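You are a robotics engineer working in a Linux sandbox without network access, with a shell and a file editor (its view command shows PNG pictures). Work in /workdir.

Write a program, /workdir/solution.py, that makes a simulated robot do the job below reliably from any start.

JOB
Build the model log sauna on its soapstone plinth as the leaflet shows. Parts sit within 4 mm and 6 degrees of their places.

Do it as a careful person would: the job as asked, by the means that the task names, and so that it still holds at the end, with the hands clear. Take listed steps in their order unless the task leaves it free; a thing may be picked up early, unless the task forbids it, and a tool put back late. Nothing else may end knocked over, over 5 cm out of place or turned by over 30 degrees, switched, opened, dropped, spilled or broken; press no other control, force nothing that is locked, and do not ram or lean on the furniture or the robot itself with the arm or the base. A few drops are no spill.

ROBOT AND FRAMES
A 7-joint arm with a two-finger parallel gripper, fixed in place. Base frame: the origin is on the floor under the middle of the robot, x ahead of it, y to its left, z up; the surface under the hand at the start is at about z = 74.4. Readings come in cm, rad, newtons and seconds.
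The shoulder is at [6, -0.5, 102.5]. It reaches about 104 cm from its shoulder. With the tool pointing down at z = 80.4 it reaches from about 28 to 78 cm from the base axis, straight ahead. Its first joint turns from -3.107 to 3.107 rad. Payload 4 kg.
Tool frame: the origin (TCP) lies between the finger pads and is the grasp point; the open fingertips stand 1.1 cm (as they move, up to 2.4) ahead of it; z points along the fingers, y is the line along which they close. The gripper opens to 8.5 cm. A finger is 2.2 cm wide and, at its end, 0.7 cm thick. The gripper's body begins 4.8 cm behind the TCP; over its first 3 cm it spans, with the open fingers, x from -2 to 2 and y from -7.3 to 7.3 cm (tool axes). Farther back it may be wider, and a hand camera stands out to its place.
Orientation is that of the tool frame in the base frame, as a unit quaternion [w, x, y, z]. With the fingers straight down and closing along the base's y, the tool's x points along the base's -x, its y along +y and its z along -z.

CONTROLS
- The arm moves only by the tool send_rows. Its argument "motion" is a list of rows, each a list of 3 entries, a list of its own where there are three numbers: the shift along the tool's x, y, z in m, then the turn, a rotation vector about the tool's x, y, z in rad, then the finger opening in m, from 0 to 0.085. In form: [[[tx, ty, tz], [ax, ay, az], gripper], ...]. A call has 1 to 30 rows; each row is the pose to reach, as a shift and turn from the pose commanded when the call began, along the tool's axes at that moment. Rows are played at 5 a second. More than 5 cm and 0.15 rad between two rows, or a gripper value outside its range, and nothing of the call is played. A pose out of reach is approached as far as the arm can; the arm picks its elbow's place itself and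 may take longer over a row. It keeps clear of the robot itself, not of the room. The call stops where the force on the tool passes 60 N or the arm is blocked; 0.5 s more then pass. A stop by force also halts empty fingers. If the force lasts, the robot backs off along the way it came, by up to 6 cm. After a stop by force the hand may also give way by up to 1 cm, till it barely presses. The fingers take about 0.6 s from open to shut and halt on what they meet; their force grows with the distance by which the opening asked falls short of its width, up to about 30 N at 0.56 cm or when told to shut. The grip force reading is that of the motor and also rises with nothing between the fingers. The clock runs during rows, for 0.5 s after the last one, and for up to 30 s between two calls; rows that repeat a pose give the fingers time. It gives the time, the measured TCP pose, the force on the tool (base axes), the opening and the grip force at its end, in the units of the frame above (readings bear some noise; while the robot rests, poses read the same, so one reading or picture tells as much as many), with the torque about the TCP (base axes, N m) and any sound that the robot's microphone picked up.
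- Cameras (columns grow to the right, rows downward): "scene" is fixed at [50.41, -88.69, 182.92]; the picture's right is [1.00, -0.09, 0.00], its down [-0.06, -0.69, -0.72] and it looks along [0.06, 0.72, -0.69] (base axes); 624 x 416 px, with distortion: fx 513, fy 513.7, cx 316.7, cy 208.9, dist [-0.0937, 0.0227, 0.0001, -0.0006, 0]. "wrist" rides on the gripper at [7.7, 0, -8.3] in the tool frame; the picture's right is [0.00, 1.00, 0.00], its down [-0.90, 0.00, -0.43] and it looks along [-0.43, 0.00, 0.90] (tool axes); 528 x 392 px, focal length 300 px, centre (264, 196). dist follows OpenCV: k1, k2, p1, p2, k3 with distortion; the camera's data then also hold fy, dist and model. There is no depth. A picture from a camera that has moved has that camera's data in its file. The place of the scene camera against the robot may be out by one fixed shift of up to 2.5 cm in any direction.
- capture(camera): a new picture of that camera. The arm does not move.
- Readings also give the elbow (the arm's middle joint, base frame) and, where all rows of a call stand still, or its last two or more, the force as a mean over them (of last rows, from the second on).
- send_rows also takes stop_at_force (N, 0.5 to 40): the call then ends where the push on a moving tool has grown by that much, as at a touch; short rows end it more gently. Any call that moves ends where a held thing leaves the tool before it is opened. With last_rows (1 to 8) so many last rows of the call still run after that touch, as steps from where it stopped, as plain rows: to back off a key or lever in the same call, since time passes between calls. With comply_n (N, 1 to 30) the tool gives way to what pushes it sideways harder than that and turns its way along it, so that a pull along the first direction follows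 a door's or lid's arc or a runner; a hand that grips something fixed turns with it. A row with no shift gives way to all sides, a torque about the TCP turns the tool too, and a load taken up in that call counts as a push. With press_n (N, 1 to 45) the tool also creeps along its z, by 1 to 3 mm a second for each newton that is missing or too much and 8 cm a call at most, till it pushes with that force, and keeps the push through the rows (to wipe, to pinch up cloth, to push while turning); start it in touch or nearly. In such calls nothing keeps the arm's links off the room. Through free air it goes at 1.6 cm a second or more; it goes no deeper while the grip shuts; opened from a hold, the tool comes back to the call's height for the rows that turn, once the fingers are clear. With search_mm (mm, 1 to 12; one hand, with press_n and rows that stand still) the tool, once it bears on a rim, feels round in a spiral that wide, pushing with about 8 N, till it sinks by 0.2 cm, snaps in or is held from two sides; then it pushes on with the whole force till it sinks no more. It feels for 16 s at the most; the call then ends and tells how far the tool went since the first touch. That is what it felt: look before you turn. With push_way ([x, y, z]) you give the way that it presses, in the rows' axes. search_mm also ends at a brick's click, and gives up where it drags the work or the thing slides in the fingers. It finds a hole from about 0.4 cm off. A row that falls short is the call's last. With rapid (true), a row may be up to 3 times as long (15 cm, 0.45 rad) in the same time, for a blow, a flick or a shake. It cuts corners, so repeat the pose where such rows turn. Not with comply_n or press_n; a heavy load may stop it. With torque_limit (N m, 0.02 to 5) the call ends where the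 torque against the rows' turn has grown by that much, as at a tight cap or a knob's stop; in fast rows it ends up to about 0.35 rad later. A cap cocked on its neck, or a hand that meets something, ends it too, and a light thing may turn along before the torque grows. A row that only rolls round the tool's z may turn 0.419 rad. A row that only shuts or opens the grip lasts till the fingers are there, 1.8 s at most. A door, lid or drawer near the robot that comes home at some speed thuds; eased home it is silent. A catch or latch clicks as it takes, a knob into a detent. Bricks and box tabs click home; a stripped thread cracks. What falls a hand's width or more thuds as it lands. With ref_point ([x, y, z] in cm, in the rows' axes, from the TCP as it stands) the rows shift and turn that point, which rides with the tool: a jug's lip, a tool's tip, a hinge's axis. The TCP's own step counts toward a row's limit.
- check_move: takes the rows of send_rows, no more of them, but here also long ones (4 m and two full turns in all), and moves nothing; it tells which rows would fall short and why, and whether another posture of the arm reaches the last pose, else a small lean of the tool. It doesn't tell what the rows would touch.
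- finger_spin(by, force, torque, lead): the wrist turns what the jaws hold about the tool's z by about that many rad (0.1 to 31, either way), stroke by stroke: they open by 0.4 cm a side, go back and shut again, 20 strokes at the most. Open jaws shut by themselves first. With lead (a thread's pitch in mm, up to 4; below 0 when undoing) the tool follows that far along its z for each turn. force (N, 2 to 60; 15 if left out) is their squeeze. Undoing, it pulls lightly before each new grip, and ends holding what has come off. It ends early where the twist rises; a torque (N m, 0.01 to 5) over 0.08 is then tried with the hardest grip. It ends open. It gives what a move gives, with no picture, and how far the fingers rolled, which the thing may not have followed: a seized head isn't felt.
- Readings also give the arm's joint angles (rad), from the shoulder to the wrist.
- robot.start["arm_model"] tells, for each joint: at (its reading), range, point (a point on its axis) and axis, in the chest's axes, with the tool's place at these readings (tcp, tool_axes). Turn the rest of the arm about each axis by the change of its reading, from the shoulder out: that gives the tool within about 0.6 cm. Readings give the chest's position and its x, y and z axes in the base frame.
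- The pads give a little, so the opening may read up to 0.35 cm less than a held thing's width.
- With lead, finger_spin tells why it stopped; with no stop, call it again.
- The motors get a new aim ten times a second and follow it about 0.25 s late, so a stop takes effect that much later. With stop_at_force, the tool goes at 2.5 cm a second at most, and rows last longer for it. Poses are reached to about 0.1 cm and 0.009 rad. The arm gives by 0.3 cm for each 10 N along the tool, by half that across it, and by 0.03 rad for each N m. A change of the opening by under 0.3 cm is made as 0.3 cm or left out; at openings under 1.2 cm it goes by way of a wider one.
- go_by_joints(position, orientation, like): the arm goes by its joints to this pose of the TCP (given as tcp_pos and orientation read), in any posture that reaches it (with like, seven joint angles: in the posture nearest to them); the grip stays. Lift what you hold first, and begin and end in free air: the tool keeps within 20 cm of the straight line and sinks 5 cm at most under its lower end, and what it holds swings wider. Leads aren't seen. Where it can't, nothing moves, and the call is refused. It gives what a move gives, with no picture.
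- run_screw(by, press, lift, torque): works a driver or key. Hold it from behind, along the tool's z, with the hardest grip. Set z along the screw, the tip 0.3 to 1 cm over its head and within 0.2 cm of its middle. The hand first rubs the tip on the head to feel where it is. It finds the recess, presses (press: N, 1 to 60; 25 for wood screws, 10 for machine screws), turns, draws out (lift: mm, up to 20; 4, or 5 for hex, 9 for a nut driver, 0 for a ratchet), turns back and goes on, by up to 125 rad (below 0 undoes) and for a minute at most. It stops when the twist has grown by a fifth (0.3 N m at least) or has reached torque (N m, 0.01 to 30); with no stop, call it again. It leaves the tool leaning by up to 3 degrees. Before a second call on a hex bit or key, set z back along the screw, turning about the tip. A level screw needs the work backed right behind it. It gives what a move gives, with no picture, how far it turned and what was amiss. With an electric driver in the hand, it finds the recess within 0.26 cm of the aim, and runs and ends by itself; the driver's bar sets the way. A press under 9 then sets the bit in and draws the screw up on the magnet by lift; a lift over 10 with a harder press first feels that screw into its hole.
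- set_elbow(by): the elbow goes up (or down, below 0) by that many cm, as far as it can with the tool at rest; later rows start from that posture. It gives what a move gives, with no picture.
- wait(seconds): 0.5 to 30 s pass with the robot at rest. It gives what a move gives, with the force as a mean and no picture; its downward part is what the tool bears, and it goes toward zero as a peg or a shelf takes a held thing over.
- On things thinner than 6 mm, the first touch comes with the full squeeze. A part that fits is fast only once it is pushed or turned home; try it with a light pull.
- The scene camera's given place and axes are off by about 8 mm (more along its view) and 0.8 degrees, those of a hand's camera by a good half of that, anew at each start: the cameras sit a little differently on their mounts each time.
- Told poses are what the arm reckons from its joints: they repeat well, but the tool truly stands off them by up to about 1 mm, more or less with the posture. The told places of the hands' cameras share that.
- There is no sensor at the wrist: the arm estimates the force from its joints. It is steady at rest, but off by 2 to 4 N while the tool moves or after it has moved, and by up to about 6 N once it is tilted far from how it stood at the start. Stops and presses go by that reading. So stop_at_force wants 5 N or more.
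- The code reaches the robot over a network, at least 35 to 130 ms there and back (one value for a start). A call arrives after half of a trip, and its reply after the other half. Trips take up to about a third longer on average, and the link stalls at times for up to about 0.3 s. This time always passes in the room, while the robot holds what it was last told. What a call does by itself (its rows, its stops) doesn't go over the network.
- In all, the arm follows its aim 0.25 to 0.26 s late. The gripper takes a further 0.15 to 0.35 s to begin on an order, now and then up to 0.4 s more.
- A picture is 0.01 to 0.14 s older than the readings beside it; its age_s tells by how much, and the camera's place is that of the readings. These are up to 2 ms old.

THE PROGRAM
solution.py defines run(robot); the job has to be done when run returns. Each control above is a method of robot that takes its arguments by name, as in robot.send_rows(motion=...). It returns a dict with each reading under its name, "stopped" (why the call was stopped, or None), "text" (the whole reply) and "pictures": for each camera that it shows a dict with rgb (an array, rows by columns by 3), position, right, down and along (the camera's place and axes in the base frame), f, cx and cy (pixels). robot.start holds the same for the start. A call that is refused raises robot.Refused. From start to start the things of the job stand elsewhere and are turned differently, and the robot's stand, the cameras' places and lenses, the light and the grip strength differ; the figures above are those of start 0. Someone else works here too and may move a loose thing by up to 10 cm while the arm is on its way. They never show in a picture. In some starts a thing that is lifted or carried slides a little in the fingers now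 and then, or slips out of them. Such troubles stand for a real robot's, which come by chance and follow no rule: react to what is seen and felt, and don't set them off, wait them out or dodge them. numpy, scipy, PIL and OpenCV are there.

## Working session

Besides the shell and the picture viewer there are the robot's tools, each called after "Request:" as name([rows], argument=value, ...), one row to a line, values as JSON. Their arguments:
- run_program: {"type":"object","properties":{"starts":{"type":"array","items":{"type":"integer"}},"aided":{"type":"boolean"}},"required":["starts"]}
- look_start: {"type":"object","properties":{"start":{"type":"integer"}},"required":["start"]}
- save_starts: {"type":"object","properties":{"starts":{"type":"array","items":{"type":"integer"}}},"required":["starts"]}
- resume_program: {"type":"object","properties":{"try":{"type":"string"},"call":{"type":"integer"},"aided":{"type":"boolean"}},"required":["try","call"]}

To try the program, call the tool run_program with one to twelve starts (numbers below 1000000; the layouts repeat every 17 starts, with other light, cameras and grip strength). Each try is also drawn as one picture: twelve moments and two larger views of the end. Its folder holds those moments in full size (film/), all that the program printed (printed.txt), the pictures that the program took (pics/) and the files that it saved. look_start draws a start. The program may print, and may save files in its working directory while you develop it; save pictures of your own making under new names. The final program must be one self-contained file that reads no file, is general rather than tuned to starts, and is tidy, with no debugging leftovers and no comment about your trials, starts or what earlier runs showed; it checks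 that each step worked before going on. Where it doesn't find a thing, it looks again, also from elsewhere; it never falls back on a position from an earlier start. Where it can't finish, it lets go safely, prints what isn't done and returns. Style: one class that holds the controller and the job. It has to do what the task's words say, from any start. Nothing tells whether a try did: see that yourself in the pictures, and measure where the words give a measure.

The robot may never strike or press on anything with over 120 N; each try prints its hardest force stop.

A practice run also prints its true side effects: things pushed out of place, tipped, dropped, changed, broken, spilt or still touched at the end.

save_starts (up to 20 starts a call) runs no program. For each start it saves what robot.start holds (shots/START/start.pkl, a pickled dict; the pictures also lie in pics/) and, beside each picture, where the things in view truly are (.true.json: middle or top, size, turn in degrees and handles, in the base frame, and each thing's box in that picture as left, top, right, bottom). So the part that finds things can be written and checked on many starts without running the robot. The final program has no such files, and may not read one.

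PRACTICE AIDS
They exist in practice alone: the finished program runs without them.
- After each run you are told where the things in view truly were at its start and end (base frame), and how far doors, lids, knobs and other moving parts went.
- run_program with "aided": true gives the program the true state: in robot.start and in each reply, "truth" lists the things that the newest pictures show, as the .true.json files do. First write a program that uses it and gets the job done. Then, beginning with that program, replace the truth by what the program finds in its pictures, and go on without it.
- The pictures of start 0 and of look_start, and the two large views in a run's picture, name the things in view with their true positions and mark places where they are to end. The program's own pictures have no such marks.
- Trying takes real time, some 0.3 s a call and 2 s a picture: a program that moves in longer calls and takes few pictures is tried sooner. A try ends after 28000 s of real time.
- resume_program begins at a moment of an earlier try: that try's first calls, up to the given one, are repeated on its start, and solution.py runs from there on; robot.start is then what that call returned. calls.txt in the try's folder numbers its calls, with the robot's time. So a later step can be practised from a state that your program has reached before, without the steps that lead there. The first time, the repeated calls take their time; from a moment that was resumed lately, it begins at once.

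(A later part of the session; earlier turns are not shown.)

```bash
cd /workdir && cat src/a_core.py src/b_kit.py
```

```text
"""Builds the model log sauna on its soapstone plinth, in the leaflet's order.

Models of the kit's parts are fitted to the pictures of the hand's camera. Each part is looked at before it is
gripped, followed in the fingers, lowered by touch and looked at again once it has been let go of.
Lengths are in cm; a pose is a 4 x 4 matrix in the base frame unless it is said otherwise.
"""
import functools
import itertools
from collections import Counter
from types import SimpleNamespace

import cv2
import numpy as np
from scipy import ndimage
from scipy.spatial import ConvexHull
from scipy.spatial.transform import Rotation

# ---------------------------------------------------------------- poses


def pose(at=(0, 0, 0), turn=(0, 0, 0)):
    """4 x 4 pose from a position and a rotation vector or matrix."""
    T = np.eye(4)
    T[:3, :3] = turn if np.ndim(turn) == 2 else cv2.Rodrigues(np.array(turn, float))[0]
    T[:3, 3] = at
    return T


def spin(axis, degrees):
    return pose(turn=np.eye(3)["xyz".index(axis)] * np.radians(degrees))


def inv(T):
    return pose(-T[:3, :3].T @ T[:3, 3], T[:3, :3].T)


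def apply(T, points):
    return np.asarray(points, float) @ T[:3, :3].T + T[:3, 3]


def unit(vector):
    return np.asarray(vector, float) / np.linalg.norm(vector)


def raised(T, by):
    return pose((0, 0, by)) @ T


def rotvec(R):
    return Rotation.from_matrix(R[:3, :3]).as_rotvec()


def heading(T):
    return np.degrees(np.arctan2(T[1, 0], T[0, 0]))


def apart(A, B):
    """Distance (cm) and angle (degrees) between two poses."""
    return np.linalg.norm(A[:3, 3] - B[:3, 3]), np.degrees(np.linalg.norm(rotvec(inv(A) @ B)))


def between(A, B, share):
    """The pose that lies that share of the way from A to B."""
    turn = pose(turn=rotvec(inv(A) @ B) * share)[:3, :3]
    return pose(A[:3, 3] + (B[:3, 3] - A[:3, 3]) * share, A[:3, :3] @ turn)


def slides(shifts, drops, swings):
    """Every combination of a shift along x, one along z and a turn about y (degrees): its amounts and its pose."""
    amounts = np.array(list(itertools.product(shifts, drops, swings)))
    poses = np.tile(np.eye(4), (len(amounts), 1, 1))
    poses[:, :3, :3] = Rotation.from_rotvec(np.radians(amounts[:, 2:]) * (0, 1, 0)).as_matrix()
    poses[:, [0, 2], 3] = amounts[:, :2]
    return amounts, poses


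# ---------------------------------------------------------------- solids made of convex pieces


def box(x, y, z):
    """Corners of a box; each side is a (low, high) pair or a half width."""
    return np.array(list(itertools.product(*[s if np.ndim(s) else (-s, s) for s in (x, y, z)])), float)


def face_planes(pieces):
    """The planes of each piece, padded to one length with planes that exclude nothing."""
    sets = [np.unique(ConvexHull(v).equations.round(5) + 0.0, axis=0) for v in pieces]
    planes = np.tile([0, 0, 0, -1e3], (len(sets), max(map(len, sets)), 1))
    for row, found in zip(planes, sets):
        row[:len(found)] = found
    return planes.astype(np.float32)


def plane_heights(planes, points):
    flat = planes.reshape(-1, 4)
    return (np.float32(points) @ flat[:, :3].T + flat[:, 3]).reshape(-1, *planes.shape[:2])


def distance(planes, points):
    """Lower bound on the distance of points from a solid, below 0 inside."""
    return plane_heights(planes, points).max(2).min(1)


def ray_entries(planes, eye, points):
    """For the rays eye -> point, the share of the way at which each piece is entered (inf: missed)."""
    start = plane_heights(planes, [eye])
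    slope = plane_heights(planes, points) - start
    with np.errstate(divide="ignore", invalid="ignore"):
        cross = -start / slope
    enter = np.where(slope < 0, cross, 0).max(2)
    leave = np.where(slope >= 0, cross, np.inf).min(2)
    return np.where((enter < leave) & (leave > 0), enter, np.inf)


def creases(vertices):
    """The edges of a convex piece: two corner indices and the normals of the two faces."""
    hull = ConvexHull(vertices)
    for a, others in enumerate(hull.neighbors):
        for b in others:
            if a < b and hull.equations[a, :3] @ hull.equations[b, :3] < 0.97:
                i, j = sorted(set(hull.simplices[a]) & set(hull.simplices[b]))
                yield i, j, hull.equations[a, :3], hull.equations[b, :3]


def edge_samples(pieces, planes, spacing=0.25):
    """Points on the edges that show on the outside of a solid: place, direction and the two faces' normals."""
    rows = []
    for v in pieces:
        for i, j, n1, n2 in creases(v):
            length = np.linalg.norm(v[j] - v[i])
            if length < 0.45:
                continue
            count = int(round(min(length, 2 * np.sqrt(length)) / spacing))
            share = (np.arange(count) + 0.75) / (count + 0.5)
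            way = (v[j] - v[i]) / length
            at = v[i] + share[:, None] * (v[j] - v[i])
            bare, walled = [], []
            for n, other in ((n1, n2), (n2, n1)):
                out = other - n * (other @ n)
                out *= 0.03 / np.linalg.norm(out)
                bare.append(distance(planes, at + 0.02 * n - out) > 0)
                walled.append(distance(planes, at + 0.02 * n + out) < 0)
            shows = bare[0] & bare[1] | bare[0] & walled[0] | bare[1] & walled[1]
            rows += [np.r_[p, way, n1, n2] for p in at[shows]]
    return np.array(rows)


def resting_poses(corners, middle, same):
    """The ways in which a shape can lie on a level top, upright first; its middle is over the origin."""
    rests, downs = [], []
    for plane in sorted(face_planes([corners])[0].astype(float), key=lambda p: p[2]):
        turn = Rotation.align_vectors([[0, 0, -1]], [plane[:3]])[0].as_matrix()
        T = pose((*-(turn @ middle)[:2], -plane[3]), turn)
        placed = apply(T, corners)
        foot = cv2.convexHull(np.float32(placed[placed[:, 2] < 0.03, :2]))
        steady = cv2.pointPolygonTest(foot, (0, 0), True) > 0.08 * apply(T, middle)[2]
        if steady and all(down @ S[:3, :3] @ plane[:3] < 0.98 for down in downs for S in same):
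            rests.append(T)
            downs.append(plane[:3])
    return rests


def solid(pieces, colour=None, turns=2, flips=False):
    """A rigid shape. It looks the same after 1 / turns of a turn about z and, with flips, upside down."""
    planes = face_planes(pieces)
    corners = np.vstack(pieces)
    low, high = corners.min(0), corners.max(0)
    middle = (low + high) / 2
    wire = np.vstack([np.linspace(v[i], v[j], 2 + int(np.linalg.norm(v[j] - v[i]) / 0.6))
                      for v in pieces for i, j, _, _ in creases(v)])
    shape = SimpleNamespace(pieces=pieces, planes=planes, corners=corners, low=low, high=high, middle=middle,
                            core=planes + np.float32([0, 0, 0, 0.004]), bounds=face_planes([box(*zip(low, high))]),
                            wire=np.unique(wire.round(3), axis=0), colour=colour)
    shape.same = [spin("z", 360 * k / turns) @ pose((0, 0, f * high[2])) @ spin("x", 180 * f)
                  for f in range(1 + flips) for k in range(turns)]
    if colour:
        shape.edges = edge_samples(pieces, planes)
        shape.rests = resting_poses(corners, middle, shape.same)
    return shape


def room_between(a, A, b, B, cap):
    """Free room between the solid a at A and the solid b at B, told up to cap; below 0 they overlap."""
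    room = cap
    for first, second, T in ((a, b, inv(B) @ A), (b, a, inv(A) @ B)):
        points = apply(T, first.wire)
        near = points[((points > second.low - cap) & (points < second.high + cap)).all(1)]
        if len(near):
            room = min(room, float(distance(second.planes, near).min()))
    return room


# ---------------------------------------------------------------- the kit (cm; origin under a part's middle)

FLOOR = 1.36                # top of the plinth's slab
WALL_X, WALL_Y = 6.8, 4.5   # the walls' middle planes, from the middle of the house
COURSE = 1.3                # rise from one layer of logs to the next
NOTCH = 0.98                # half the width of a notch
HEARTH = (2.8, 0.8)         # middle of the red frame that takes the stove
SOCKET_FLOOR = 6.87         # where the chimney stands, over the roof's eaves


def log_pieces(x0, x1, notches, half=False):
    """A chamfered log with notches above and below, or the upper half of one."""
    top = 1.28 if half else 2.52
    cuts = [x0] + [x + s * NOTCH for x in notches for s in (-1, 1)] + [x1]
    pieces = [box((x - NOTCH, x + NOTCH), 0.9, (0 if half else 0.6, top - 0.6)) for x in notches]
    for a, b in zip(cuts[::2], cuts[1::2]):
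        pieces.append(np.vstack([box((a, b), 0.9, (0 if half else 0.29, top - 0.29)),
                                 box((a + 0.1, b - 0.1), 0.6, (top,) if half else (0, top))]))
    return pieces


def frame_pieces(outer, inner, z):
    return [box(outer, (inner, outer), z) * (1, s, 1) for s in (1, -1)] + \
           [box((inner, outer), inner, z) * (s, 1, 1) for s in (1, -1)]


def kit_shapes():
    """The solids of the plinth, of the leaflet on its stand and of each kind of part."""
    front = log_pieces(-9.5, -2.29, [-WALL_X], True) + log_pieces(2.29, 9.5, [WALL_X], True)
    plinth = [box(10.76, (-8.44, 7.95), (0, FLOOR)), box(1.75, (-8, -6.33), (FLOOR, FLOOR + 0.39))]
    plinth += [v + (0, WALL_Y, FLOOR) for v in log_pieces(-9.5, 9.5, [-WALL_X, WALL_X], True)]
    plinth += [v + (0, -WALL_Y, FLOOR) for v in front]
    plinth += [v + (*HEARTH, FLOOR) for v in frame_pieces(1.81, 1.52, (0, 0.6))]

    flange = np.vstack([box((1.6, 2.9), (0.98, 1.33), (0.4, 6.04)), box((1.6, 2.9), (1.1, 1.33), (0, 6.44))])
    door = [box(1.6, 0.6, (0, 6.42))] + [box((1.6, 2.2), 0.98, (0, 6.42)) * (s, 1, 1) for s in (1, -1)]
    door += [flange * (s, t, 1) for s in (1, -1) for t in (1, -1)]

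    cuts = [-7, -WALL_Y - NOTCH, -WALL_Y + NOTCH, WALL_Y - NOTCH, WALL_Y + NOTCH, 7]
    gable = [np.vstack([box(7, 0.9, (0.6, 1.67)), box((0,), 0.9, (5.86,))])]
    gable += [np.vstack([box((a, b), 0.9, (0.29, 0.6)), box((a + 0.1, b - 0.1), 0.6, (0,))])
              for a, b in zip(cuts[::2], cuts[1::2])]

    slope = np.vstack([box(10, (7.91,), (0,)), box(10, (0,), (4.85,))])
    roof = [np.vstack([slope, slope + (0, 0.31, 0.52)]) * (1, s, 1) for s in (1, -1)]
    roof += [box(10, 0.78, (4.9, SOCKET_FLOOR)), box(1.48, 1.48, (4.3, SOCKET_FLOOR))]
    roof += frame_pieces(1.48, 1.2, (SOCKET_FLOOR, 7.85))

    board = np.vstack([box(21.15, (-9.3, -9), (0.3,)), box(21.15, (5.85, 6.15), (26.3,))])
    return {
        "plinth": solid(plinth, "stone", turns=1),
        "leaflet": solid([board, box(21.15, (-9.1, 10.2), (0, 0.3))], "stone", turns=1),
        "long log": solid(log_pieces(-9.5, 9.5, [-WALL_X, WALL_X]), "wood", flips=True),
        "short log": solid(log_pieces(-7, 7, [-WALL_Y, WALL_Y]), "wood", flips=True),
        "stub log": solid(log_pieces(-3.6, 3.6, [0.9]), "wood", turns=1, flips=True),
        "gable": solid(gable, "wood"),
        "roof": solid(roof, "dark"),
        "door": solid(door, "paint"),
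        "stove": solid([box(1.38, 1.38, (0, 3.29))], "dark", turns=4),
        "chimney": solid([box(1.08, 1.08, (0, 4)), box(1.33, 1.33, (4, 4.45))], "dark", turns=4),
    }


SHAPES = kit_shapes()


def thing_of(kind, T, shape=None):
    """A thing at a pose; its tag makes it equal to itself alone."""
    return SimpleNamespace(tag=object(), kind=kind, shape=shape or SHAPES[kind], pose=T)


def middle_of(thing):
    return apply(thing.pose, thing.shape.middle)


def turns_to_go(kind, T):
    """How often a part that lies so has to be turned over between the pads till it stands upright."""
    rise = max((T @ same)[2, 2] for same in SHAPES[kind].same)
    if rise > 0.9:
        return 0
    return 1 if rise > -0.3 and any(axis[2] == 0 for axis in level_axes(kind, T)) else 2


def upright(thing):
    return any((thing.pose @ same)[2, 2] > 0.999 for same in thing.shape.same)


def leaflet_steps():
    """The leaflet's parts in its order: step number, kind, and pose on the plinth."""
    def layer(k):
        return FLOOR + COURSE * k - 1.26

    def ends(step, kind, k):
        return [(step, kind, pose((s * WALL_X, 0, layer(k))) @ spin("z", 90)) for s in (-1, 1)]

    def sides(step, k):
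        return [(step, "stub log", pose((-5.9, -WALL_Y, layer(k))) @ spin("z", 180)),
                (step, "stub log", pose((5.9, -WALL_Y, layer(k)))),
                (step, "long log", pose((0, WALL_Y, layer(k))))]

    eaves = layer(7) + 5.86 - 4.85
    return [(2, "stove", pose((*HEARTH, FLOOR))), (2, "door", pose((0, -WALL_Y, FLOOR))),
            *ends(3, "short log", 1), *sides(4, 2), *ends(5, "short log", 3), *sides(6, 4),
            *ends(7, "short log", 5), *[(8, "long log", pose((0, s * WALL_Y, layer(6)))) for s in (1, -1)],
            *ends(9, "gable", 7), (10, "roof", pose((0, 0, eaves))),
            (11, "chimney", pose((0, 0, eaves + SOCKET_FLOOR)))]


def pinches(kind):
    """Where the pads can hold a part: cost, point, closing axis, width, and how far the tips go past the point."""
    X, Y, Z = np.eye(3)
    if kind.endswith("log"):
        middles, ends = {"long log": ((0, -1.2, 1.2, -2.4, 2.4, -4.4, 4.4), (-8.7, 8.7)),
                         "short log": ((0, -1.1, 1.1, -2.1, 2.1), (-6.3, 6.3)),
                         "stub log": ((-1.45,), (-2.9, 2.8))}[kind]
        spots = [(0.2 * abs(x), x) for x in middles] + [(4, x) for x in ends]
        across = [(cost, (x, 0, 1.26), axis, width, 0.85) for cost, x in spots for axis, width in ((Y, 1.8), (Z, 2.5))]
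        return across + [(3, (0, 0, 1.26), X, 7.2, 0.6)] * (kind == "stub log")
    return {
        "gable": [(0.3 * abs(x), (x, 0, 4 - 0.5 * abs(x)), Y, 1.8, 1.2) for x in (0, -2.2, 2.2, -4.4, 4.4)]
        + [(2, (0, 0, 2.93), Z, 5.8, 0.85)],
        "door": [(0, (0, 0, 4.9), Y, 1.2, 1.1), (0, (0, 0, 4.4), X, 5.8, 1.3), (3, (0, 0, 3.21), Z, 6.4, 0.85)]
        + [(1.5, (x, 0, 4.8), Y, 2.66, 1.1) for x in (-2.25, 2.25)],
        "stove": [(0, (0, 0, 2.1), axis, 2.8, 1.05) for axis in (X, Y)],
        "chimney": [(0, (0, 0, 4.2), axis, 2.7, 1.6) for axis in (X, Y)],
        "roof": [(0, (0, 0, 6.9), Y, 2.96, 1.3), (3, (0, 0, 7.6), X, 2.96, 0.3)]
        + [(4, (0, 6 * s, 1.53), 0.523 * s * Y + 0.852 * Z, 0.6, 1.3) for s in (1, -1)],
    }[kind]


def level_axes(kind, T):
    """The closing axes by which a part that lies so can be taken from above; those that can stand it up come first."""
    return sorted((axis for _, _, axis, _, _ in pinches(kind) if abs(T[2, :3] @ axis) < 0.5), key=lambda axis: axis[2])


def held_flat(grasp):
    """Whether the pads hold a gable by its foot and its peak, so that it can't be stood up."""
    return grasp.part.kind == "gable" and abs(grasp.hold[1, 2]) > 0.9


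def way_in(y, T):
    """The way in which pads that close along y come to a part at T: from above or, lying level, from its own top."""
    up = T[:3, 2] if abs(y[2]) > 0.75 else np.array([0, 0, 1])
    return unit(y * (y @ up) - up)


# ---------------------------------------------------------------- the hand (cm, tool frame)

MOUNT = pose((7.7, 0, -8.28), np.array([[0, 1, 0], [-0.9027, 0, -0.4303], [-0.4303, 0, 0.9027]]).T)    # its camera
FOREARM = solid([box((0, 40), 5, 5)])
BASE_TURN = 1.88            # radians beyond which the first joint turns the arm into the robot's body
TOUCH = 7                   # newtons at which a careful move stops
WIDEST = 8.5                # the fingers' full opening
RELEASE = 0.7               # by how much they open to let go
FIST = 1.2                  # the opening at which they push a part along
NUDGES = np.array(list(itertools.product(np.linspace(-0.36, 0.36, 19), np.linspace(-0.28, 0.28, 15), [0])))


def fingertip(gap):
    """How far the fingertips stand ahead of the TCP at this opening."""
    return 1.1 + 5.715 * (np.sqrt(1 - (gap / 11.43 - 0.103) ** 2) - 0.768)


@functools.cache
def hand_shape(gap):
    """Pads, fingers and links (the pieces that the hand's camera sees), then body, camera and wrist."""
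    y, z = gap / 2, fingertip(gap)
    pad = box(1.1, (y, y + 0.72), (z - 3.8, z))
    finger = np.vstack([box(0.8, (y + 0.6, y + 1.35), (z - 0.5,)), box(0.8, (y + 0.6, y + 1.6), (z - 2.4,)),
                        box(0.8, (y + 0.6, y + 2.2), (z - 4,))])
    knuckle = np.vstack([box(1.95, (y + 0.1, y + 1.5), (z - 3.9,)), box(1.95, (0.4, 2.2), (-8,))])
    link = np.vstack([box(1.4, (y + 1, y + 3.4), (z - 4.2,)), box(1.4, (3.5, 7.3), (-8,))])
    pieces = [v * (1, s, 1) for v in (pad, finger, knuckle, link) for s in (1, -1)]
    return solid(pieces + [box(2, 2.2, (-8, -4.6)), box(5.2, 4.6, (-14, -7.5)), box((3, 10.5), 4.6, (-14, -7.2)),
                           box((-7.5, 9), 4.8, (-20, -11.5)), box(4.8, 4.8, (-35, -20))])


def nudges(caught):
    """Sideways shifts for a part that has caught at these offsets, the likeliest to let it drop in first."""
    def within_play(offsets):
        return np.exp(-(np.abs(NUDGES - np.array(offsets)[:, None]).max(2) / 0.095) ** 4)

    belief = np.exp(-np.linalg.norm(NUDGES / (0.11, 0.08, 1), axis=1)) * (1 - 0.9 * within_play(caught)).prod(0)
    return NUDGES[np.argsort(-within_play(NUDGES) @ belief)]
```

```bash
cd /workdir && cat src/d_arm.py src/e_see.py; cat dev2.py
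```

```text
# ---------------------------------------------------------------- controller and job

class SaunaBuilder:
    """Finds the kit with the hand's camera and builds the sauna, part by part."""

    def __init__(self, robot):
        self.robot = robot
        self.note(robot.start)
        self.aim = self.tool                # the pose last commanded
        model = robot.start["arm_model"]
        joints = np.array(model["point"] + [model["tcp"]]) + robot.start["chest position"]
        self.shoulder = np.r_[joints[0, :2], joints[1, 2]]
        self.upper_arm, self.forearm, self.hand_length = np.linalg.norm(np.diff(joints[1::2], axis=0), axis=1)
        self.span = self.upper_arm + self.forearm - 1.1
        self.limits = np.array(model["range"])
        self.grip = min(self.gap, WIDEST)      # the opening last asked for
        self.mount_error = np.eye(4)        # of the hand's camera, found by survey()
        self.table = 74.4                   # nominal until survey() has measured it
        self.palette = None
        self.mat = None                     # outline of the green mat
        self.plinth = None
        self.loose = []                     # what is known to lie on the mat
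        self.built = []                     # what sits on the plinth
        self.todo = leaflet_steps()         # what is still to come there
        self.held = None                    # the part in the fingers
        self.grasp = None                   # how it was gripped
        self.hold = None                    # its pose in the tool frame
        self.marks = None                   # its landmarks, as it looked when it was gripped
        self.misses = []                    # tool poses of the goes that came to nothing
        self.house_moved = False
        self.shaken = False                 # whether a part may have fallen on the house

    # ------------------------------------------------------------ arm

    def note(self, reply):
        w, x, y, z = reply["orientation"]
        self.tool = pose(reply["tcp_pos"], Rotation.from_quat([x, y, z, w]).as_matrix())
        self.gap = reply["finger_gap"]
        self.reply = reply

    def wrist(self, T):
        """The way from the shoulder to the wrist with the tool at T."""
        return T[:3, 3] - T[:3, 2] * self.hand_length - self.shoulder

    def joints_for(self, T, margin=0.2):
        """The elbow-up posture for a tool pose, or None where the arm can't take it with ease."""
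        w, a, b = self.wrist(T), self.upper_arm, self.forearm
        d = np.linalg.norm(w)
        by_the_stand = w[2] < 0 and w[0] < 3 and (np.hypot(w[0], w[1]) < 40 or w[0] < -0.5 * abs(w[1]))
        if by_the_stand or not 30 < d <= self.span + 0.3 * (margin < 0.2):
            return None
        base = np.clip(np.arctan2(w[1], w[0]), -BASE_TURN, BASE_TURN)
        x, y, z = apply(pose(turn=(0, 0, -base)), w)
        elbow = np.arccos((d * d - a * a - b * b) / (2 * a * b))
        twist = np.arcsin(np.clip(y / (b * np.sin(elbow)), -1, 1))
        lift = np.arctan2(x, z) - np.arctan2(b * np.sin(elbow) * np.cos(twist), a + b * np.cos(elbow))
        R = T
        for turn in ((0, 0, -base), (0, -lift, 0), (0, 0, -twist), (0, -elbow, 0)):
            R = pose(turn=turn) @ R
        q = np.array([base, lift, -twist, elbow, -np.arctan2(R[1, 2], R[0, 2]), np.arccos(np.clip(R[2, 2], -1, 1)),
                      np.arctan2(R[2, 1], R[2, 0])])
        easy = lift > margin - 0.1 and abs(twist) < 1.3 and abs(q[4]) < 2.2 - margin and q[5] > margin
        return q if easy and np.all((q > self.limits[:, 0] + margin) & (q < self.limits[:, 1] - margin)) else None

    def drawn_in(self, T):
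        """T, shifted level toward the shoulder till the wrist is within reach."""
        w = self.wrist(T)
        out = np.hypot(w[0], w[1])
        excess = max(0, out - np.sqrt((self.span - 0.05) ** 2 - w[2] ** 2))
        return pose((*(-w[:2] * excess / out), 0)) @ T

    def bearing(self, point):
        return np.degrees(np.arctan2(*(np.asarray(point)[:2] - self.shoulder[:2])[::-1]))

    @staticmethod
    def line(A, B, step=3.0):
        length, angle = apart(A, B)
        count = int(max(length / step, angle / 8.3)) + 1
        return [between(A, B, (i + 1) / count) for i in range(count)]

    def swing(self, A, B):
        """Poses from A to B round the robot's axis, the hand rolling the way that its last joint allows."""
        def parameters(T):
            w = self.wrist(T)
            base = np.arctan2(w[1], w[0])
            R = pose(turn=(0, 0, -base)) @ T
            tilt = np.cross((0, 0, -1), R[:3, 2])
            tilt *= np.arccos(np.clip(-R[2, 2], -1, 1)) / max(np.linalg.norm(tilt), 1e-9)
            return np.array([base, np.hypot(w[0], w[1]), T[2, 3], *tilt[:2], heading(pose(turn=-tilt) @ R)])

        def tool(base, out, z, tilt_x, tilt_y, roll):
            T = pose(turn=(0, 0, base)) @ pose((out, 0, 0), (tilt_x, tilt_y, 0)) @ spin("z", roll) @ spin("x", 180)
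            T[:3, 3] = *(self.shoulder + T[:3, 3] + T[:3, 2] * self.hand_length)[:2], z
            return self.drawn_in(T)

        a, b = parameters(A), parameters(B)
        rough = [tool(*v) for v in np.linspace(a, b, 9)]
        length, angle = 8 * np.max([apart(p, q) for p, q in zip(rough, rough[1:])], axis=0)
        time = np.linspace(0, 1, int(max(length / 3.2, angle / 5.8)) + 3)[1:-1]
        return [tool(*(a + (b - a) * s)) for s in time - 0.06 * np.sin(2 * np.pi * time)] + [B]

    def play(self, path, **options):
        """Sends the tool through these poses. False where it is stopped on the way or falls short."""
        while path:
            path = self.line(self.aim, path[0], 4.8) + path[1:]
            back, poses, path = inv(self.aim), path[:30], path[30:]
            rows = [[(T[:3, 3] / 100).tolist(), rotvec(T).tolist(), self.grip / 100] for T in (back @ T for T in poses)]
            self.note(self.robot.send_rows(motion=rows, **options))
            short, askew = apart(self.tool, poses[-1])
            if self.reply["stopped"] or short > 0.5 or askew > 2 or "ound" in self.reply["text"]: self.trace("  play", "%.2f %.1f" % (short, askew), self.reply["stopped"], [l for l in self.reply["text"].split("\n") if "ound" in l or "reach" in l])  #D
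            self.aim = self.tool if self.reply["stopped"] or short > 0.6 or askew > 2.5 else poses[-1]
            if self.reply["stopped"] or short > 1.5 or askew > 5:
                return False
        return True

    def move(self, T, step=3.0, **options):
        return self.play(self.line(self.aim, T, step), **options)

    def settle(self, T):
        """Goes gently to T and rests there; a miss that stays is taken out of the commanded pose."""
        for more in (True, True, False):
            if not self.play(self.line(self.aim, T, 0.5) + [T] * 3, stop_at_force=TOUCH):
                return False
            short, askew = apart(self.tool, T)
            if not more or short < 0.065 and askew < 0.4:
                return True
            self.aim = between(self.aim, self.tool, 0.7)

    def rise(self, by):
        T = self.drawn_in(raised(self.aim, by))
        self.play(self.line(self.aim, T, 1.5) + [T])

        self.grip = float(np.clip(opening, 0, WIDEST))
        self.play([self.aim] * 2)

    def things(self):
        return self.loose + self.built + ([self.plinth] if self.plinth else [])

    def known(self, without=None):
        return [t for t in self.things() if t.kind != "lump" and t is not without]

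    def room(self, shape, T, cap, without=None):
        """Free room between a solid at T and the things on the table, told up to cap."""
        corners = apply(T, shape.corners)
        room = cap
        for thing in self.things():
            other = apply(thing.pose, thing.shape.corners)
            if thing is not without and (other.min(0) - cap < corners.max(0)).all() \
                    and (other.max(0) + cap > corners.min(0)).all():
                room = min(room, room_between(shape, T, thing.shape, thing.pose, cap))
        return room

    def headroom(self, shape, T):
        return apply(T, shape.corners)[:, 2].min() - self.table

    def is_clear(self, T, margin):
        """Whether the forearm, the hand and what it holds keep that margin from everything."""
        wrist = self.wrist(T)
        forearm = pose(self.shoulder + wrist, Rotation.align_vectors([-wrist], [[1, 0, 0]])[0].as_matrix())
        solids = [(hand_shape(round(max(self.gap, self.grip), 1)), T, margin), (FOREARM, forearm, margin)]
        solids += [(self.held.shape, T @ self.hold, margin + 0.7)] if self.held else []
        return all(min(self.headroom(shape, at), self.room(shape, at, least)) >= least for shape, at, least in solids)

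    def travel(self, T):
        """Takes the hand to T, over whatever stands on the way."""
        path = [self.aim] + self.swing(self.aim, T)
        needed = [P[2, 3] + next((up for up in range(36) if self.is_clear(self.drawn_in(raised(P, up)), 1.8)), 36)
                  for P in path]
        index = np.arange(len(path))
        heights = (needed - 2.5 * (np.abs(index[:, None] - index) - 1).clip(0)).max(1)
        stops = [self.drawn_in(raised(P, z - P[2, 3])) for P, z in zip(path, heights)]
        stops = [self.aim, stops[0], *stops, stops[-1], T, T, T]
        return self.play([P for A, B in zip(stops, stops[1:]) for P in self.line(A, B, 4.8)])

    def stand_by(self):
        """Takes the hand high over the table and, going by the joints, puts the elbow on top."""
        self.rise(max(0, self.table + 36 - self.aim[2, 3]))
        about = pose((*self.shoulder[:2], self.table + 36)) @ spin("z", self.bearing(self.aim[:3, 3]))
        T = about @ pose((45, 0, 0)) @ spin("x", 180)
        x, y, z, w = Rotation.from_matrix(T[:3, :3]).as_quat().tolist()
        try:
            self.note(self.robot.go_by_joints(position=T[:3, 3].tolist(), orientation=[w, x, y, z],
                                              like=self.joints_for(T, 0.05).tolist()))
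            self.aim = self.tool
        except self.robot.Refused:
            self.travel(T)

    @staticmethod
    def aimed(target, side, lean, way):
        """Tool pose whose camera, on that side (degrees) of the hand, faces the target from so far."""
        T = spin("z", side) @ spin("x", 180) @ spin("y", lean)
        T[:3, 3] = np.asarray(target) - apply(T @ MOUNT, (0, 0, way))
        return T

    # ------------------------------------------------------------ seeing

    def prepare(self, views):
        for view in views:
            view.camera = view.told @ self.mount_error
            classify(view, self.palette)
        return views

    def look(self):
        view = read_picture(self.robot.capture(camera="wrist")["pictures"]["wrist"], self.gap)
        self.snapshot(view)  #D
        return self.prepare([view])[0]

    def look_at(self, point, side=0, lean=25, way=45):
        """A view of a point; side turns the camera from the outer side of the hand. None if there is no room."""
        for more in (0, 6, -6, 12, -12, 20, -20, 30, -30):
            T = self.aimed(point, self.bearing(point) + side, lean + more, way)
            if self.joints_for(T) is not None and self.is_clear(T, 2) and self.travel(T):
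                return self.look()
        return None

    def outline_mat(self, views):
        corner, size = self.shoulder[:2] - 120, (int(240 / CELL),) * 2
        votes = table_votes(views, corner, size, self.table)
        patches, count = ndimage.label(grown(grown(votes[MAT] > 0.5 * votes.sum(0), -3), 3))
        if not count:
            return None
        sizes = np.bincount(patches.ravel())[1:]
        cells = np.argwhere(np.isin(patches, 1 + np.flatnonzero(sizes > 0.05 * sizes.max())))
        return cv2.convexHull(np.float32(corner + CELL * cells[:, ::-1]))[:, 0]

    def on_mat(self, point):
        """How far a point is inside the mat's outline."""
        return cv2.pointPolygonTest(self.mat, (float(point[0]), float(point[1])), True)

    def detect(self, views, kinds, known=(), rough=False):
        """What lies on the mat besides the known things. What is none of these kinds comes back as a lump."""
        corner = self.mat.min(0)
        size = tuple(int(n) for n in (self.mat.max(0) - corner) / CELL)
        open_cells = grown(filled(size, [(self.mat - corner) / CELL]), -3)
        found, fresh, votes = [], list(known), None
        while True:
            if votes is None or any(t.shape.high[2] > 4 for t in fresh):
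                votes = table_votes(views, corner, size, self.table + 0.9, [*known, *found])
            open_cells &= ~grown(filled(size, [(footprint(t.shape, t.pose) - corner) / CELL for t in fresh]), 2)
            taken = open_cells & (votes[MAT] < 0.2 * votes.sum(0))
            patches, count = ndimage.label(grown(grown(taken, -2), 2))
            sizes = np.bincount(patches.ravel())[1:] * CELL ** 2
            if not count or sizes.max() < 2.5:
                return found
            window = ndimage.find_objects(patches)[sizes.argmax()]
            blob = patches[window] == sizes.argmax() + 1
            origin = corner + CELL * np.array([window[1].start, window[0].start])
            colours = votes[:, window[0], window[1]][:, blob].sum(1)
            thing = self.explain(blob, origin, colours / colours.sum(), views, kinds, [*known, *found], rough)
            fresh = [thing] if thing else []
            if not thing:
                open_cells[window] &= ~blob
                thing = self.lump(origin + CELL * np.argwhere(blob)[:, ::-1])
            found.append(thing)

    def lump(self, cells):
        """A box round something unknown, for the arm to keep clear of."""
        centre, sides, angle = cv2.minAreaRect(np.float32(cells))
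        height = np.clip(1.3 * min(sides), 2.5, 29 if max(sides) > 30 else 8)
        shape = solid([box(sides[0] / 2 + 0.1, sides[1] / 2 + 0.1, (0, height))])
        return thing_of("lump", pose((*centre, self.table)) @ spin("z", angle), shape)

    def explain(self, blob, origin, colours, views, kinds, others, rough):
        """The part that accounts best for a patch of the map, or None."""
        others = [t for t in others if t.kind != "lump"]
        guesses = []
        for kind in kinds:
            shape = SHAPES[kind]
            for rest in shape.rests[:1 if shape.colour == "stone" else None]:
                area = cv2.contourArea(footprint(shape, rest))
                if blob.sum() * CELL ** 2 * colours[TINTS[shape.colour]].sum() > 0.35 * area:
                    score, T = placement(blob, origin, shape, rest)
                    if score > 0.3:
                        guesses.append((score * area, kind, raised(T, self.table)))
        best, most, largest = None, 0, 0
        for area, kind, T in sorted(guesses, key=lambda guess: -guess[0]):
            if area < 0.5 * largest:
                break
            shape = SHAPES[kind]
            near = best_views(views, apply(T, shape.middle), 3)
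            sides = cv2.minAreaRect(footprint(shape, T))[1]
            for thing in headings(thing_of(kind, T), 90 if min(sides) > 0.7 * max(sides) else 180) if near else []:
                guess = thing.pose
                if rough:
                    support = fit(thing, near[:1], (), LEVEL, (12, 8, 4), (4, 3, 2))
                else:
                    support = fit(thing, near, others, FLAT, (10, 6, 3), (2, 2))
                areas = coverage(thing, near[:1] if rough else near)
                merit = (areas[TINTS[shape.colour]].sum() - 4 * areas[MAT]) / len(near) * support ** 2
                merit *= 1.15 if T[2, 2] > 0.99 else 1
                thing.support, thing.wrong = support, areas[MAT] / areas.sum()  #D
                if getattr(self, "verbose", 0): self.trace("guess", kind, T[:2, 3].round(), np.round(T[2, :3]), round(heading(thing.pose)), "%.2f %.3f %.1f" % (support, thing.wrong, merit), areas.round())  #D
                if support > 0.4 and colours_match(thing, areas) and merit > most and apart(thing.pose, guess)[0] < 4 \
                        and all(room_between(shape, thing.pose, t.shape, t.pose, 0) > -0.4 for t in others):
                    best, most, largest = thing, merit, max(largest, area)
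        return best

    def sweep(self):
        """Views from above of as much of the mat as the hand can get over."""
        spots = [(*(self.shoulder + apply(spin("z", angle), (radius, 0, 0)))[:2], self.table)
                 for radius, step in ((36, 34), (58, 22), (80, 17))
                 for angle in np.arange(-7, 8) * step if abs(angle) < 125]
        self.grip = WIDEST
        views = [self.look()]
        while True:
            if not self.plinth:
                self.mat = self.outline_mat(views)
            if self.mat is None:
                wanted = [spot for spot in spots if abs(self.bearing(spot)) < 70]
            else:
                beyond = 3 if len(views) > 3 else 20
                wanted = [spot for spot in spots if self.on_mat(spot) > -beyond]
            if not wanted:
                return views
            spot = min(wanted, key=lambda at: np.linalg.norm(at[:2] - views[-1].camera[:2, 3]))
            spots.remove(spot)
            views += filter(None, [self.look_at(spot)])

    def solve_mount(self, plinth, views):
        """Fits the plinth and the camera's seat on the hand together. Whether the pictures bear both out."""
        if fit(plinth, self.prepare(views), (), LEVEL, (20, 14, 10, 6, 4), (4, 3, 3, 2, 2, 2), mount=True) < 0.5:
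            return False
        self.plinth, self.table = plinth, plinth.pose[2, 3]
        self.mount_error = inv(views[0].told) @ views[0].camera
        return True

    def look_round(self, point, ways=THREE_SIDES):
        return list(filter(None, [self.look_at(point, *way) for way in ways]))

    def survey(self):
        """Finds the plinth, calibrates the camera on it and lists the loose things. False without a plinth."""
        views = self.sweep()
        self.palette = palette_of(views)
        found = self.detect(self.prepare(views), ["plinth"], rough=True) if self.mat is not None else []
        for plinth in [t for t in found if t.kind == "plinth"]:
            far = best_views(views, plinth.pose[:3, 3], 8)
            if self.solve_mount(plinth, far):
                self.loose = self.detect(self.prepare(views), ["leaflet", "roof"], [plinth], rough=True)
                close = self.look_round(apply(plinth.pose, (0, 0, FLOOR)), ALL_SIDES)
                if self.solve_mount(plinth, close + far):
                    self.trace("survey", len(views), len(close), self.plinth.pose[:3, 3])  #D
                    self.mat = self.outline_mat(self.prepare(views))
                    self.take_stock(self.prepare(views + close))
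                    return True
        self.trace("NOTE no plinth")  #D
        return False

    def confirm(self, thing, views):
        """Whether a loose thing is about where it was thought to be (a stub either way round); updates its pose."""
        others = self.known(thing)
        trial, support = None, -1
        ways = headings(thing, 180) if thing.kind == "stub log" else [thing]
        for way, outline in itertools.product(ways, ((8, 4), ())):
            guess = thing_of(thing.kind, way.pose)
            found = fit(guess, views, others, FLAT, outline, (3, 2, 2))
            if found > support + 0.03:
                trial, support = guess, found
        off = misfit(thing.shape, trial.pose, thing.pose)[0]
        self.trace("  confirm", thing.kind, "%.2f" % support, "%.2f %.1f" % misfit(thing.shape, trial.pose, thing.pose), coverage(trial, views).round())  #D
        if support < 0.42 or not colours_match(trial, coverage(trial, views), 0.25) or off > 0.6:
            return False
        thing.pose = trial.pose
        return True

    def take_stock(self, views=None, suspect=None):
        """Lists the loose things, with closer looks at whatever has changed or doesn't agree with the kit."""
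        def changed(thing):
            return not any(t.kind == thing.kind and misfit(t.shape, t.pose, thing.pose)[0] < 0.5 for t in before)

        views, before = views or self.sweep(), [t for t in self.loose if t is not suspect]
        due = Counter(kind for _, kind, _ in self.todo)
        for sides in ((-50, 50), (0, 140), ()):
            self.loose = self.detect(views, [*due, "leaflet"], [self.plinth, *self.built])
            seen = Counter(t.kind for t in self.loose if t.kind != "leaflet")
            self.trace("stock", len(views), "miss", dict(due - seen), "extra", dict(seen - due), [(t.kind, t.pose[:3, 3], t.pose[2, :3]) for t in self.loose if t.kind == "lump" or not upright(t)])  #D
            doubtful = [t for t in self.loose if t.kind in seen - due and due - seen
                        or t.kind in due and (not upright(t) or suspect and changed(t))]
            if not doubtful:
                break
            for thing, side in itertools.product(doubtful[:7], sides):
                views += filter(None, [self.look_at(middle_of(thing), side, 5, 27)])
        self.hunt(due - seen, suspect or self.plinth)
        for thing in self.loose:
            if thing.kind in ("stove", "door") and not upright(thing):
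                self.find_top(thing)

    def can_lie(self, part):
        """Whether a part is over the mat and touches it or a known thing, without sinking into either."""
        rooms = [room_between(part.shape, part.pose, t.shape, t.pose, 0.3) for t in self.known()]
        return -0.5 < min(self.headroom(part.shape, part.pose), *rooms) < 0.3 and self.on_mat(middle_of(part)) > 0

    def hunt(self, missing, near):
        """Looks for missing parts in unexplained heaps, on the house and near a thing."""
        lumps = sorted((t for t in self.loose if t.kind == "lump"), key=lambda t: apart(t.pose, near.pose)[0])
        for place in lumps[:3] + [self.plinth] + [near] * (near is not self.plinth):
            if not missing:
                return
            top = max(apply(t.pose, t.shape.corners)[:, 2].max() for t in (self.plinth, *self.built))
            point = np.r_[place.pose[:2, 3], top - 1 if place is self.plinth else self.table + 2]
            low, high = np.r_[point[:2] - 13, self.table + 0.8], point + (13, 13, 4)
            views = self.look_round(point, ALL_SIDES)
            for kind in list(missing.elements()) if len(views) > 1 else []:
                part = next(filter(self.can_lie, find_stray(kind, low, high, views, self.known())), None)
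                self.trace("NOTE hunt", kind, place.kind, len(views), part and (middle_of(part), part.pose[2, :3], np.array(part.merit)))  #D
                if part:
                    missing -= Counter([kind])
                    self.loose = [part] + [t for t in self.loose if t.kind != "lump"
                                           or room_between(t.shape, t.pose, part.shape, part.pose, 1) >= 1]

    def find_top(self, thing):
        """Tells which end of a toppled stove or door is its top."""
        side = np.degrees(np.arctan2(thing.pose[1, 2], thing.pose[0, 2])) - self.bearing(middle_of(thing))
        side += 90 * (thing.kind == "door")
        views = self.look_round(middle_of(thing), [(side + turn, -15, 23) for turn in (-20, 20, 160, 200)])
        ways = [thing.pose, thing.pose @ pose((0, 0, thing.shape.high[2])) @ spin("x", 180)]
        self.trace("NOTE top", np.array([top_sign(thing.kind, T, views, self.known()) for T in ways]))  #D
        thing.pose = max(ways, key=lambda T: top_sign(thing.kind, T, views, self.known()))

    def house_stands(self, view):
        """False where a view shows that the plinth, with what is built on it, is no longer where it was."""
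        house, others = joined([self.plinth, *self.built]), self.things() + [self.held]
        if len(visible_edges(house, view, others)) < 150:
            return True
        in_place = colours_match(house, coverage(house, [view]), 0)
        support = fit(house, [view], others, FLAT, edges=(6, 3, 2))
        self.trace("  house %.2f %.2f" % (support, apart(house.pose, self.plinth.pose)[0]), in_place)  #D
        return in_place and support > 0.18 and (support < 0.4 or apart(house.pose, self.plinth.pose)[0] < 0.3)

    def find_house(self):
        """Brings the place of the plinth, with what is built on it, up to date."""
        if not self.built:
            self.survey()
            return
        views = self.sweep()
        self.loose = self.detect(views, ["plinth", "leaflet", "roof"], rough=True)
        for T in [self.plinth.pose] + [t.pose for t in self.loose if t.kind == "plinth"]:
            members = [thing_of(t.kind, T @ inv(self.plinth.pose) @ t.pose) for t in (self.plinth, *self.built)]
            house = joined(members)
            if fit(house, self.look_round(apply(T, (0, 0, 4))), members, LEVEL, (10, 5), (4, 3, 2)) > 0.45:
                for thing, member in zip((self.plinth, *self.built), members):
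                    thing.pose = house.pose @ inv(T) @ member.pose
                break
        self.take_stock(views)

    def match_hold(self, view, marks, shifts, drops, swings):
        """Moves the hold by the slide that best explains a view; small slides are preferred. Tells the likeness."""
        part, y = view.tool @ self.hold, view.tool[:3, 1]
        down = way_in(y, part)
        pivot = pose(apply(view.tool @ self.grasp.hold, self.grasp.point), np.c_[np.cross(y, down), y, down])
        amounts, changes = slides(shifts, drops, swings)
        poses = pivot @ changes @ inv(pivot) @ part
        scores = likeness(*marks, view, edge_field(view), poses)
        best = np.argmax(scores - np.abs(amounts) @ (0.25, 0.05, 0.008) - 0.025 * amounts.any(1))
        self.hold = inv(view.tool) @ poses[best]
        return scores[best]

    def check_grip(self, view):
        """Finds where the part lies between the pads that have just closed. False if it isn't there."""
        part = thing_of(self.grasp.part.kind, view.tool @ self.hold)
        others = self.known(self.grasp.part)
        score = self.match_hold(view, model_marks(part, view, others), np.arange(-35, 36) / 50, [0], [0])
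        part.pose = view.tool @ self.hold
        self.marks = landmarks(part, view, others)
        areas = coverage(part, [view])
        support = fit(part, [view], others, FLAT)
        self.trace("  gripped %.2f %.2f %.2f" % (score, support, areas[MAT] / areas.sum()), apply(self.hold @ inv(self.grasp.hold), (0, 0, 1.4)) - (0, 0, 1.4))  #D
        return score > 0.2 and support > 0.3 and colours_match(part, areas, 0)

    def check_hold(self, view):
        """Follows the held part where it has slid or swung in the fingers. False if it can't be made out."""
        before = self.hold  #D
        shows = in_sight(view, apply(view.tool @ self.hold, self.marks[0]), self.things())
        marks = [column[shows] for column in self.marks]
        self.match_hold(view, marks, [0], np.arange(-10, 37) * 0.06, np.arange(-60, 61) / 2)
        score = self.match_hold(view, marks, np.arange(-3, 4) * 0.03, np.arange(-4, 5) / 50, np.arange(-4, 5) / 5)
        self.held.pose = view.tool @ self.hold
        self.trace("  hold %.2f" % score, (apply(self.hold @ inv(before), (0, 0, 1.4)) - (0, 0, 1.4))[[0, 2]], "%.1f" % np.degrees(rotvec(self.hold @ inv(before)))[1])  #D
        if apart(self.hold, before)[0] > 0.08 or apart(self.hold, before)[1] > 0.9: self.trace("SLID")  #D
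        return score > 0.22
from dev import *
exec(compile(''.join(open(f).read() for f in sorted(glob.glob('/workdir/'+os.environ.get('SRC','src')+'/[d-y]*.py'))),'cls','exec'))
SaunaBuilder.trace=lambda self,*a: print(*a) if getattr(self,'verbose',0) else None
def builder(S): return SaunaBuilder(SimpleNamespace(start=S))
def ready(s):
    L,S=load(s);V=[read_picture(l['pic'],l['gap']) for l in L];b=builder(S)
    b.mount_error,P=pickle.load(open('/workdir/cal.pkl','rb'))[s];b.plinth=thing_of('plinth',P);b.table=P[2,3]
    b.palette=palette_of(V[:12]);b.prepare(V);b.mat=b.outline_mat(V[:12]);return b,V,S
def onz(v,uv,z):
    r=v.camera[:3,:3]@np.r_[(np.array(uv)-v.centre)/v.f,1];return v.camera[:3,3]+r*(z-v.camera[2,3])/r[2]
import tools
def restore(b, st):
    un = lambda p: p and thing_of(p[0], p[1], p[2] and solid(p[2]))
    for k in ('grip', 'mount_error', 'palette', 'table', 'mat', 'hold', 'width','gap'): setattr(b, k, st[k])
    b.palette=(*b.palette,0.72)[:3];b.plinth = un(st['plinth']); b.held = un(st['held']); b.loose = [un(p) for p in st['loose']]; b.built = [un(p) for p in st['built']]
_S0=None
@functools.cache
def snaps(run): return pickle.load(open(rundir(run)+'/snaps.pkl','rb'))[0]
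def rundir(run): return sorted(glob.glob('/workdir/runs/*'+str(run)+'*' if '_' in str(run) else '/workdir/runs/*_start%s'%run))[-1]
def at(run,n,state=None):
    global _S0
    if _S0 is None: _S0=pickle.load(open('/workdir/shots/0/start.pkl','rb'))
    b=builder(_S0);st=snaps(run)[n];restore(b,snaps(run)[state or n]);b.gap=st['gap']
    p=tools.loadpic(sorted(glob.glob(rundir(run)+'/pics/*_wrist.png'),key=lambda f:int(f.split('/')[-1].split('_')[0]))[list(snaps(run)).index(n)-len(snaps(run))]);v=read_picture(p,st['gap']);v.rgb=p['rgb']
    b.aim=b.tool=v.tool
    return b,b.prepare([v])[0]
```

```bash
cd /workdir && export OMP_NUM_THREADS=1; time python3 t43.py stub 1 210 5 0 2>&1 | head -30 | cut -c1-220
```

```text
choose stub log [34.657 49.403 75.878] cost 0.29 14.95 3.4 [ 1.45  -1.26   1.787] [-0. -0. -1.]
   -> [68.632  0.976 75.878] [0. 1. 0.]
choose stub log [68.632  0.976 75.878] cost 5.00 10.64 8.5 [-0.601  0.     2.212] [ 0.322  0.556 -0.766]
   -> [71.992  1.008 74.978] [0. 0. 1.]
choose stub log [71.992  1.008 74.978] cost 0.29 5.29 3.4 [-1.45   0.     2.827] [ 0.  0. -1.]
   -> [71.992  1.008 74.978] [0. 0. 1.]
choose stub log [71.992  1.008 74.978] cost 0.29 5.29 3.4 [-1.45  -0.     2.827] [ 0.  0. -1.]
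   -> [71.992  1.008 74.978] [0. 0. 1.]
choose stub log [71.992  1.008 74.978] cost 0.29 5.29 3.4 [-1.45   0.     2.827] [ 0.  0. -1.]
   -> [71.992  1.008 74.978] [0. 0. 1.]
choose stub log [71.992  1.008 74.978] cost 0.29 5.29 3.4 [-1.45  -0.     2.827] [ 0.  0. -1.]
   -> [71.992  1.008 74.978] [0. 0. 1.]
choose stub log [71.992  1.008 74.978] cost 0.29 5.29 3.4 [-1.45   0.     2.827] [ 0.  0. -1.]
   -> [71.992  1.008 74.978] [0. 0. 1.]
choose stub log [71.992  1.008 74.978] cost 0.29 5.29 3.4 [-1.45  -0.     2.827] [ 0.  0. -1.]
   -> [71.992  1.008 74.978] [0. 0. 1.]
choose stub log [71.992  1.008 74.978] cost 0.29 5.29 3.4 [-1.45  -0.     2.827] [ 0.  0. -1.]
   -> [71.992  1.008 74.978] [0. 0. 1.]
stub log {None: 1}
[('210', 5, 0, 'st', None)]
real	0m6.621s
user	0m6.558s
sys	0m0.044s
```

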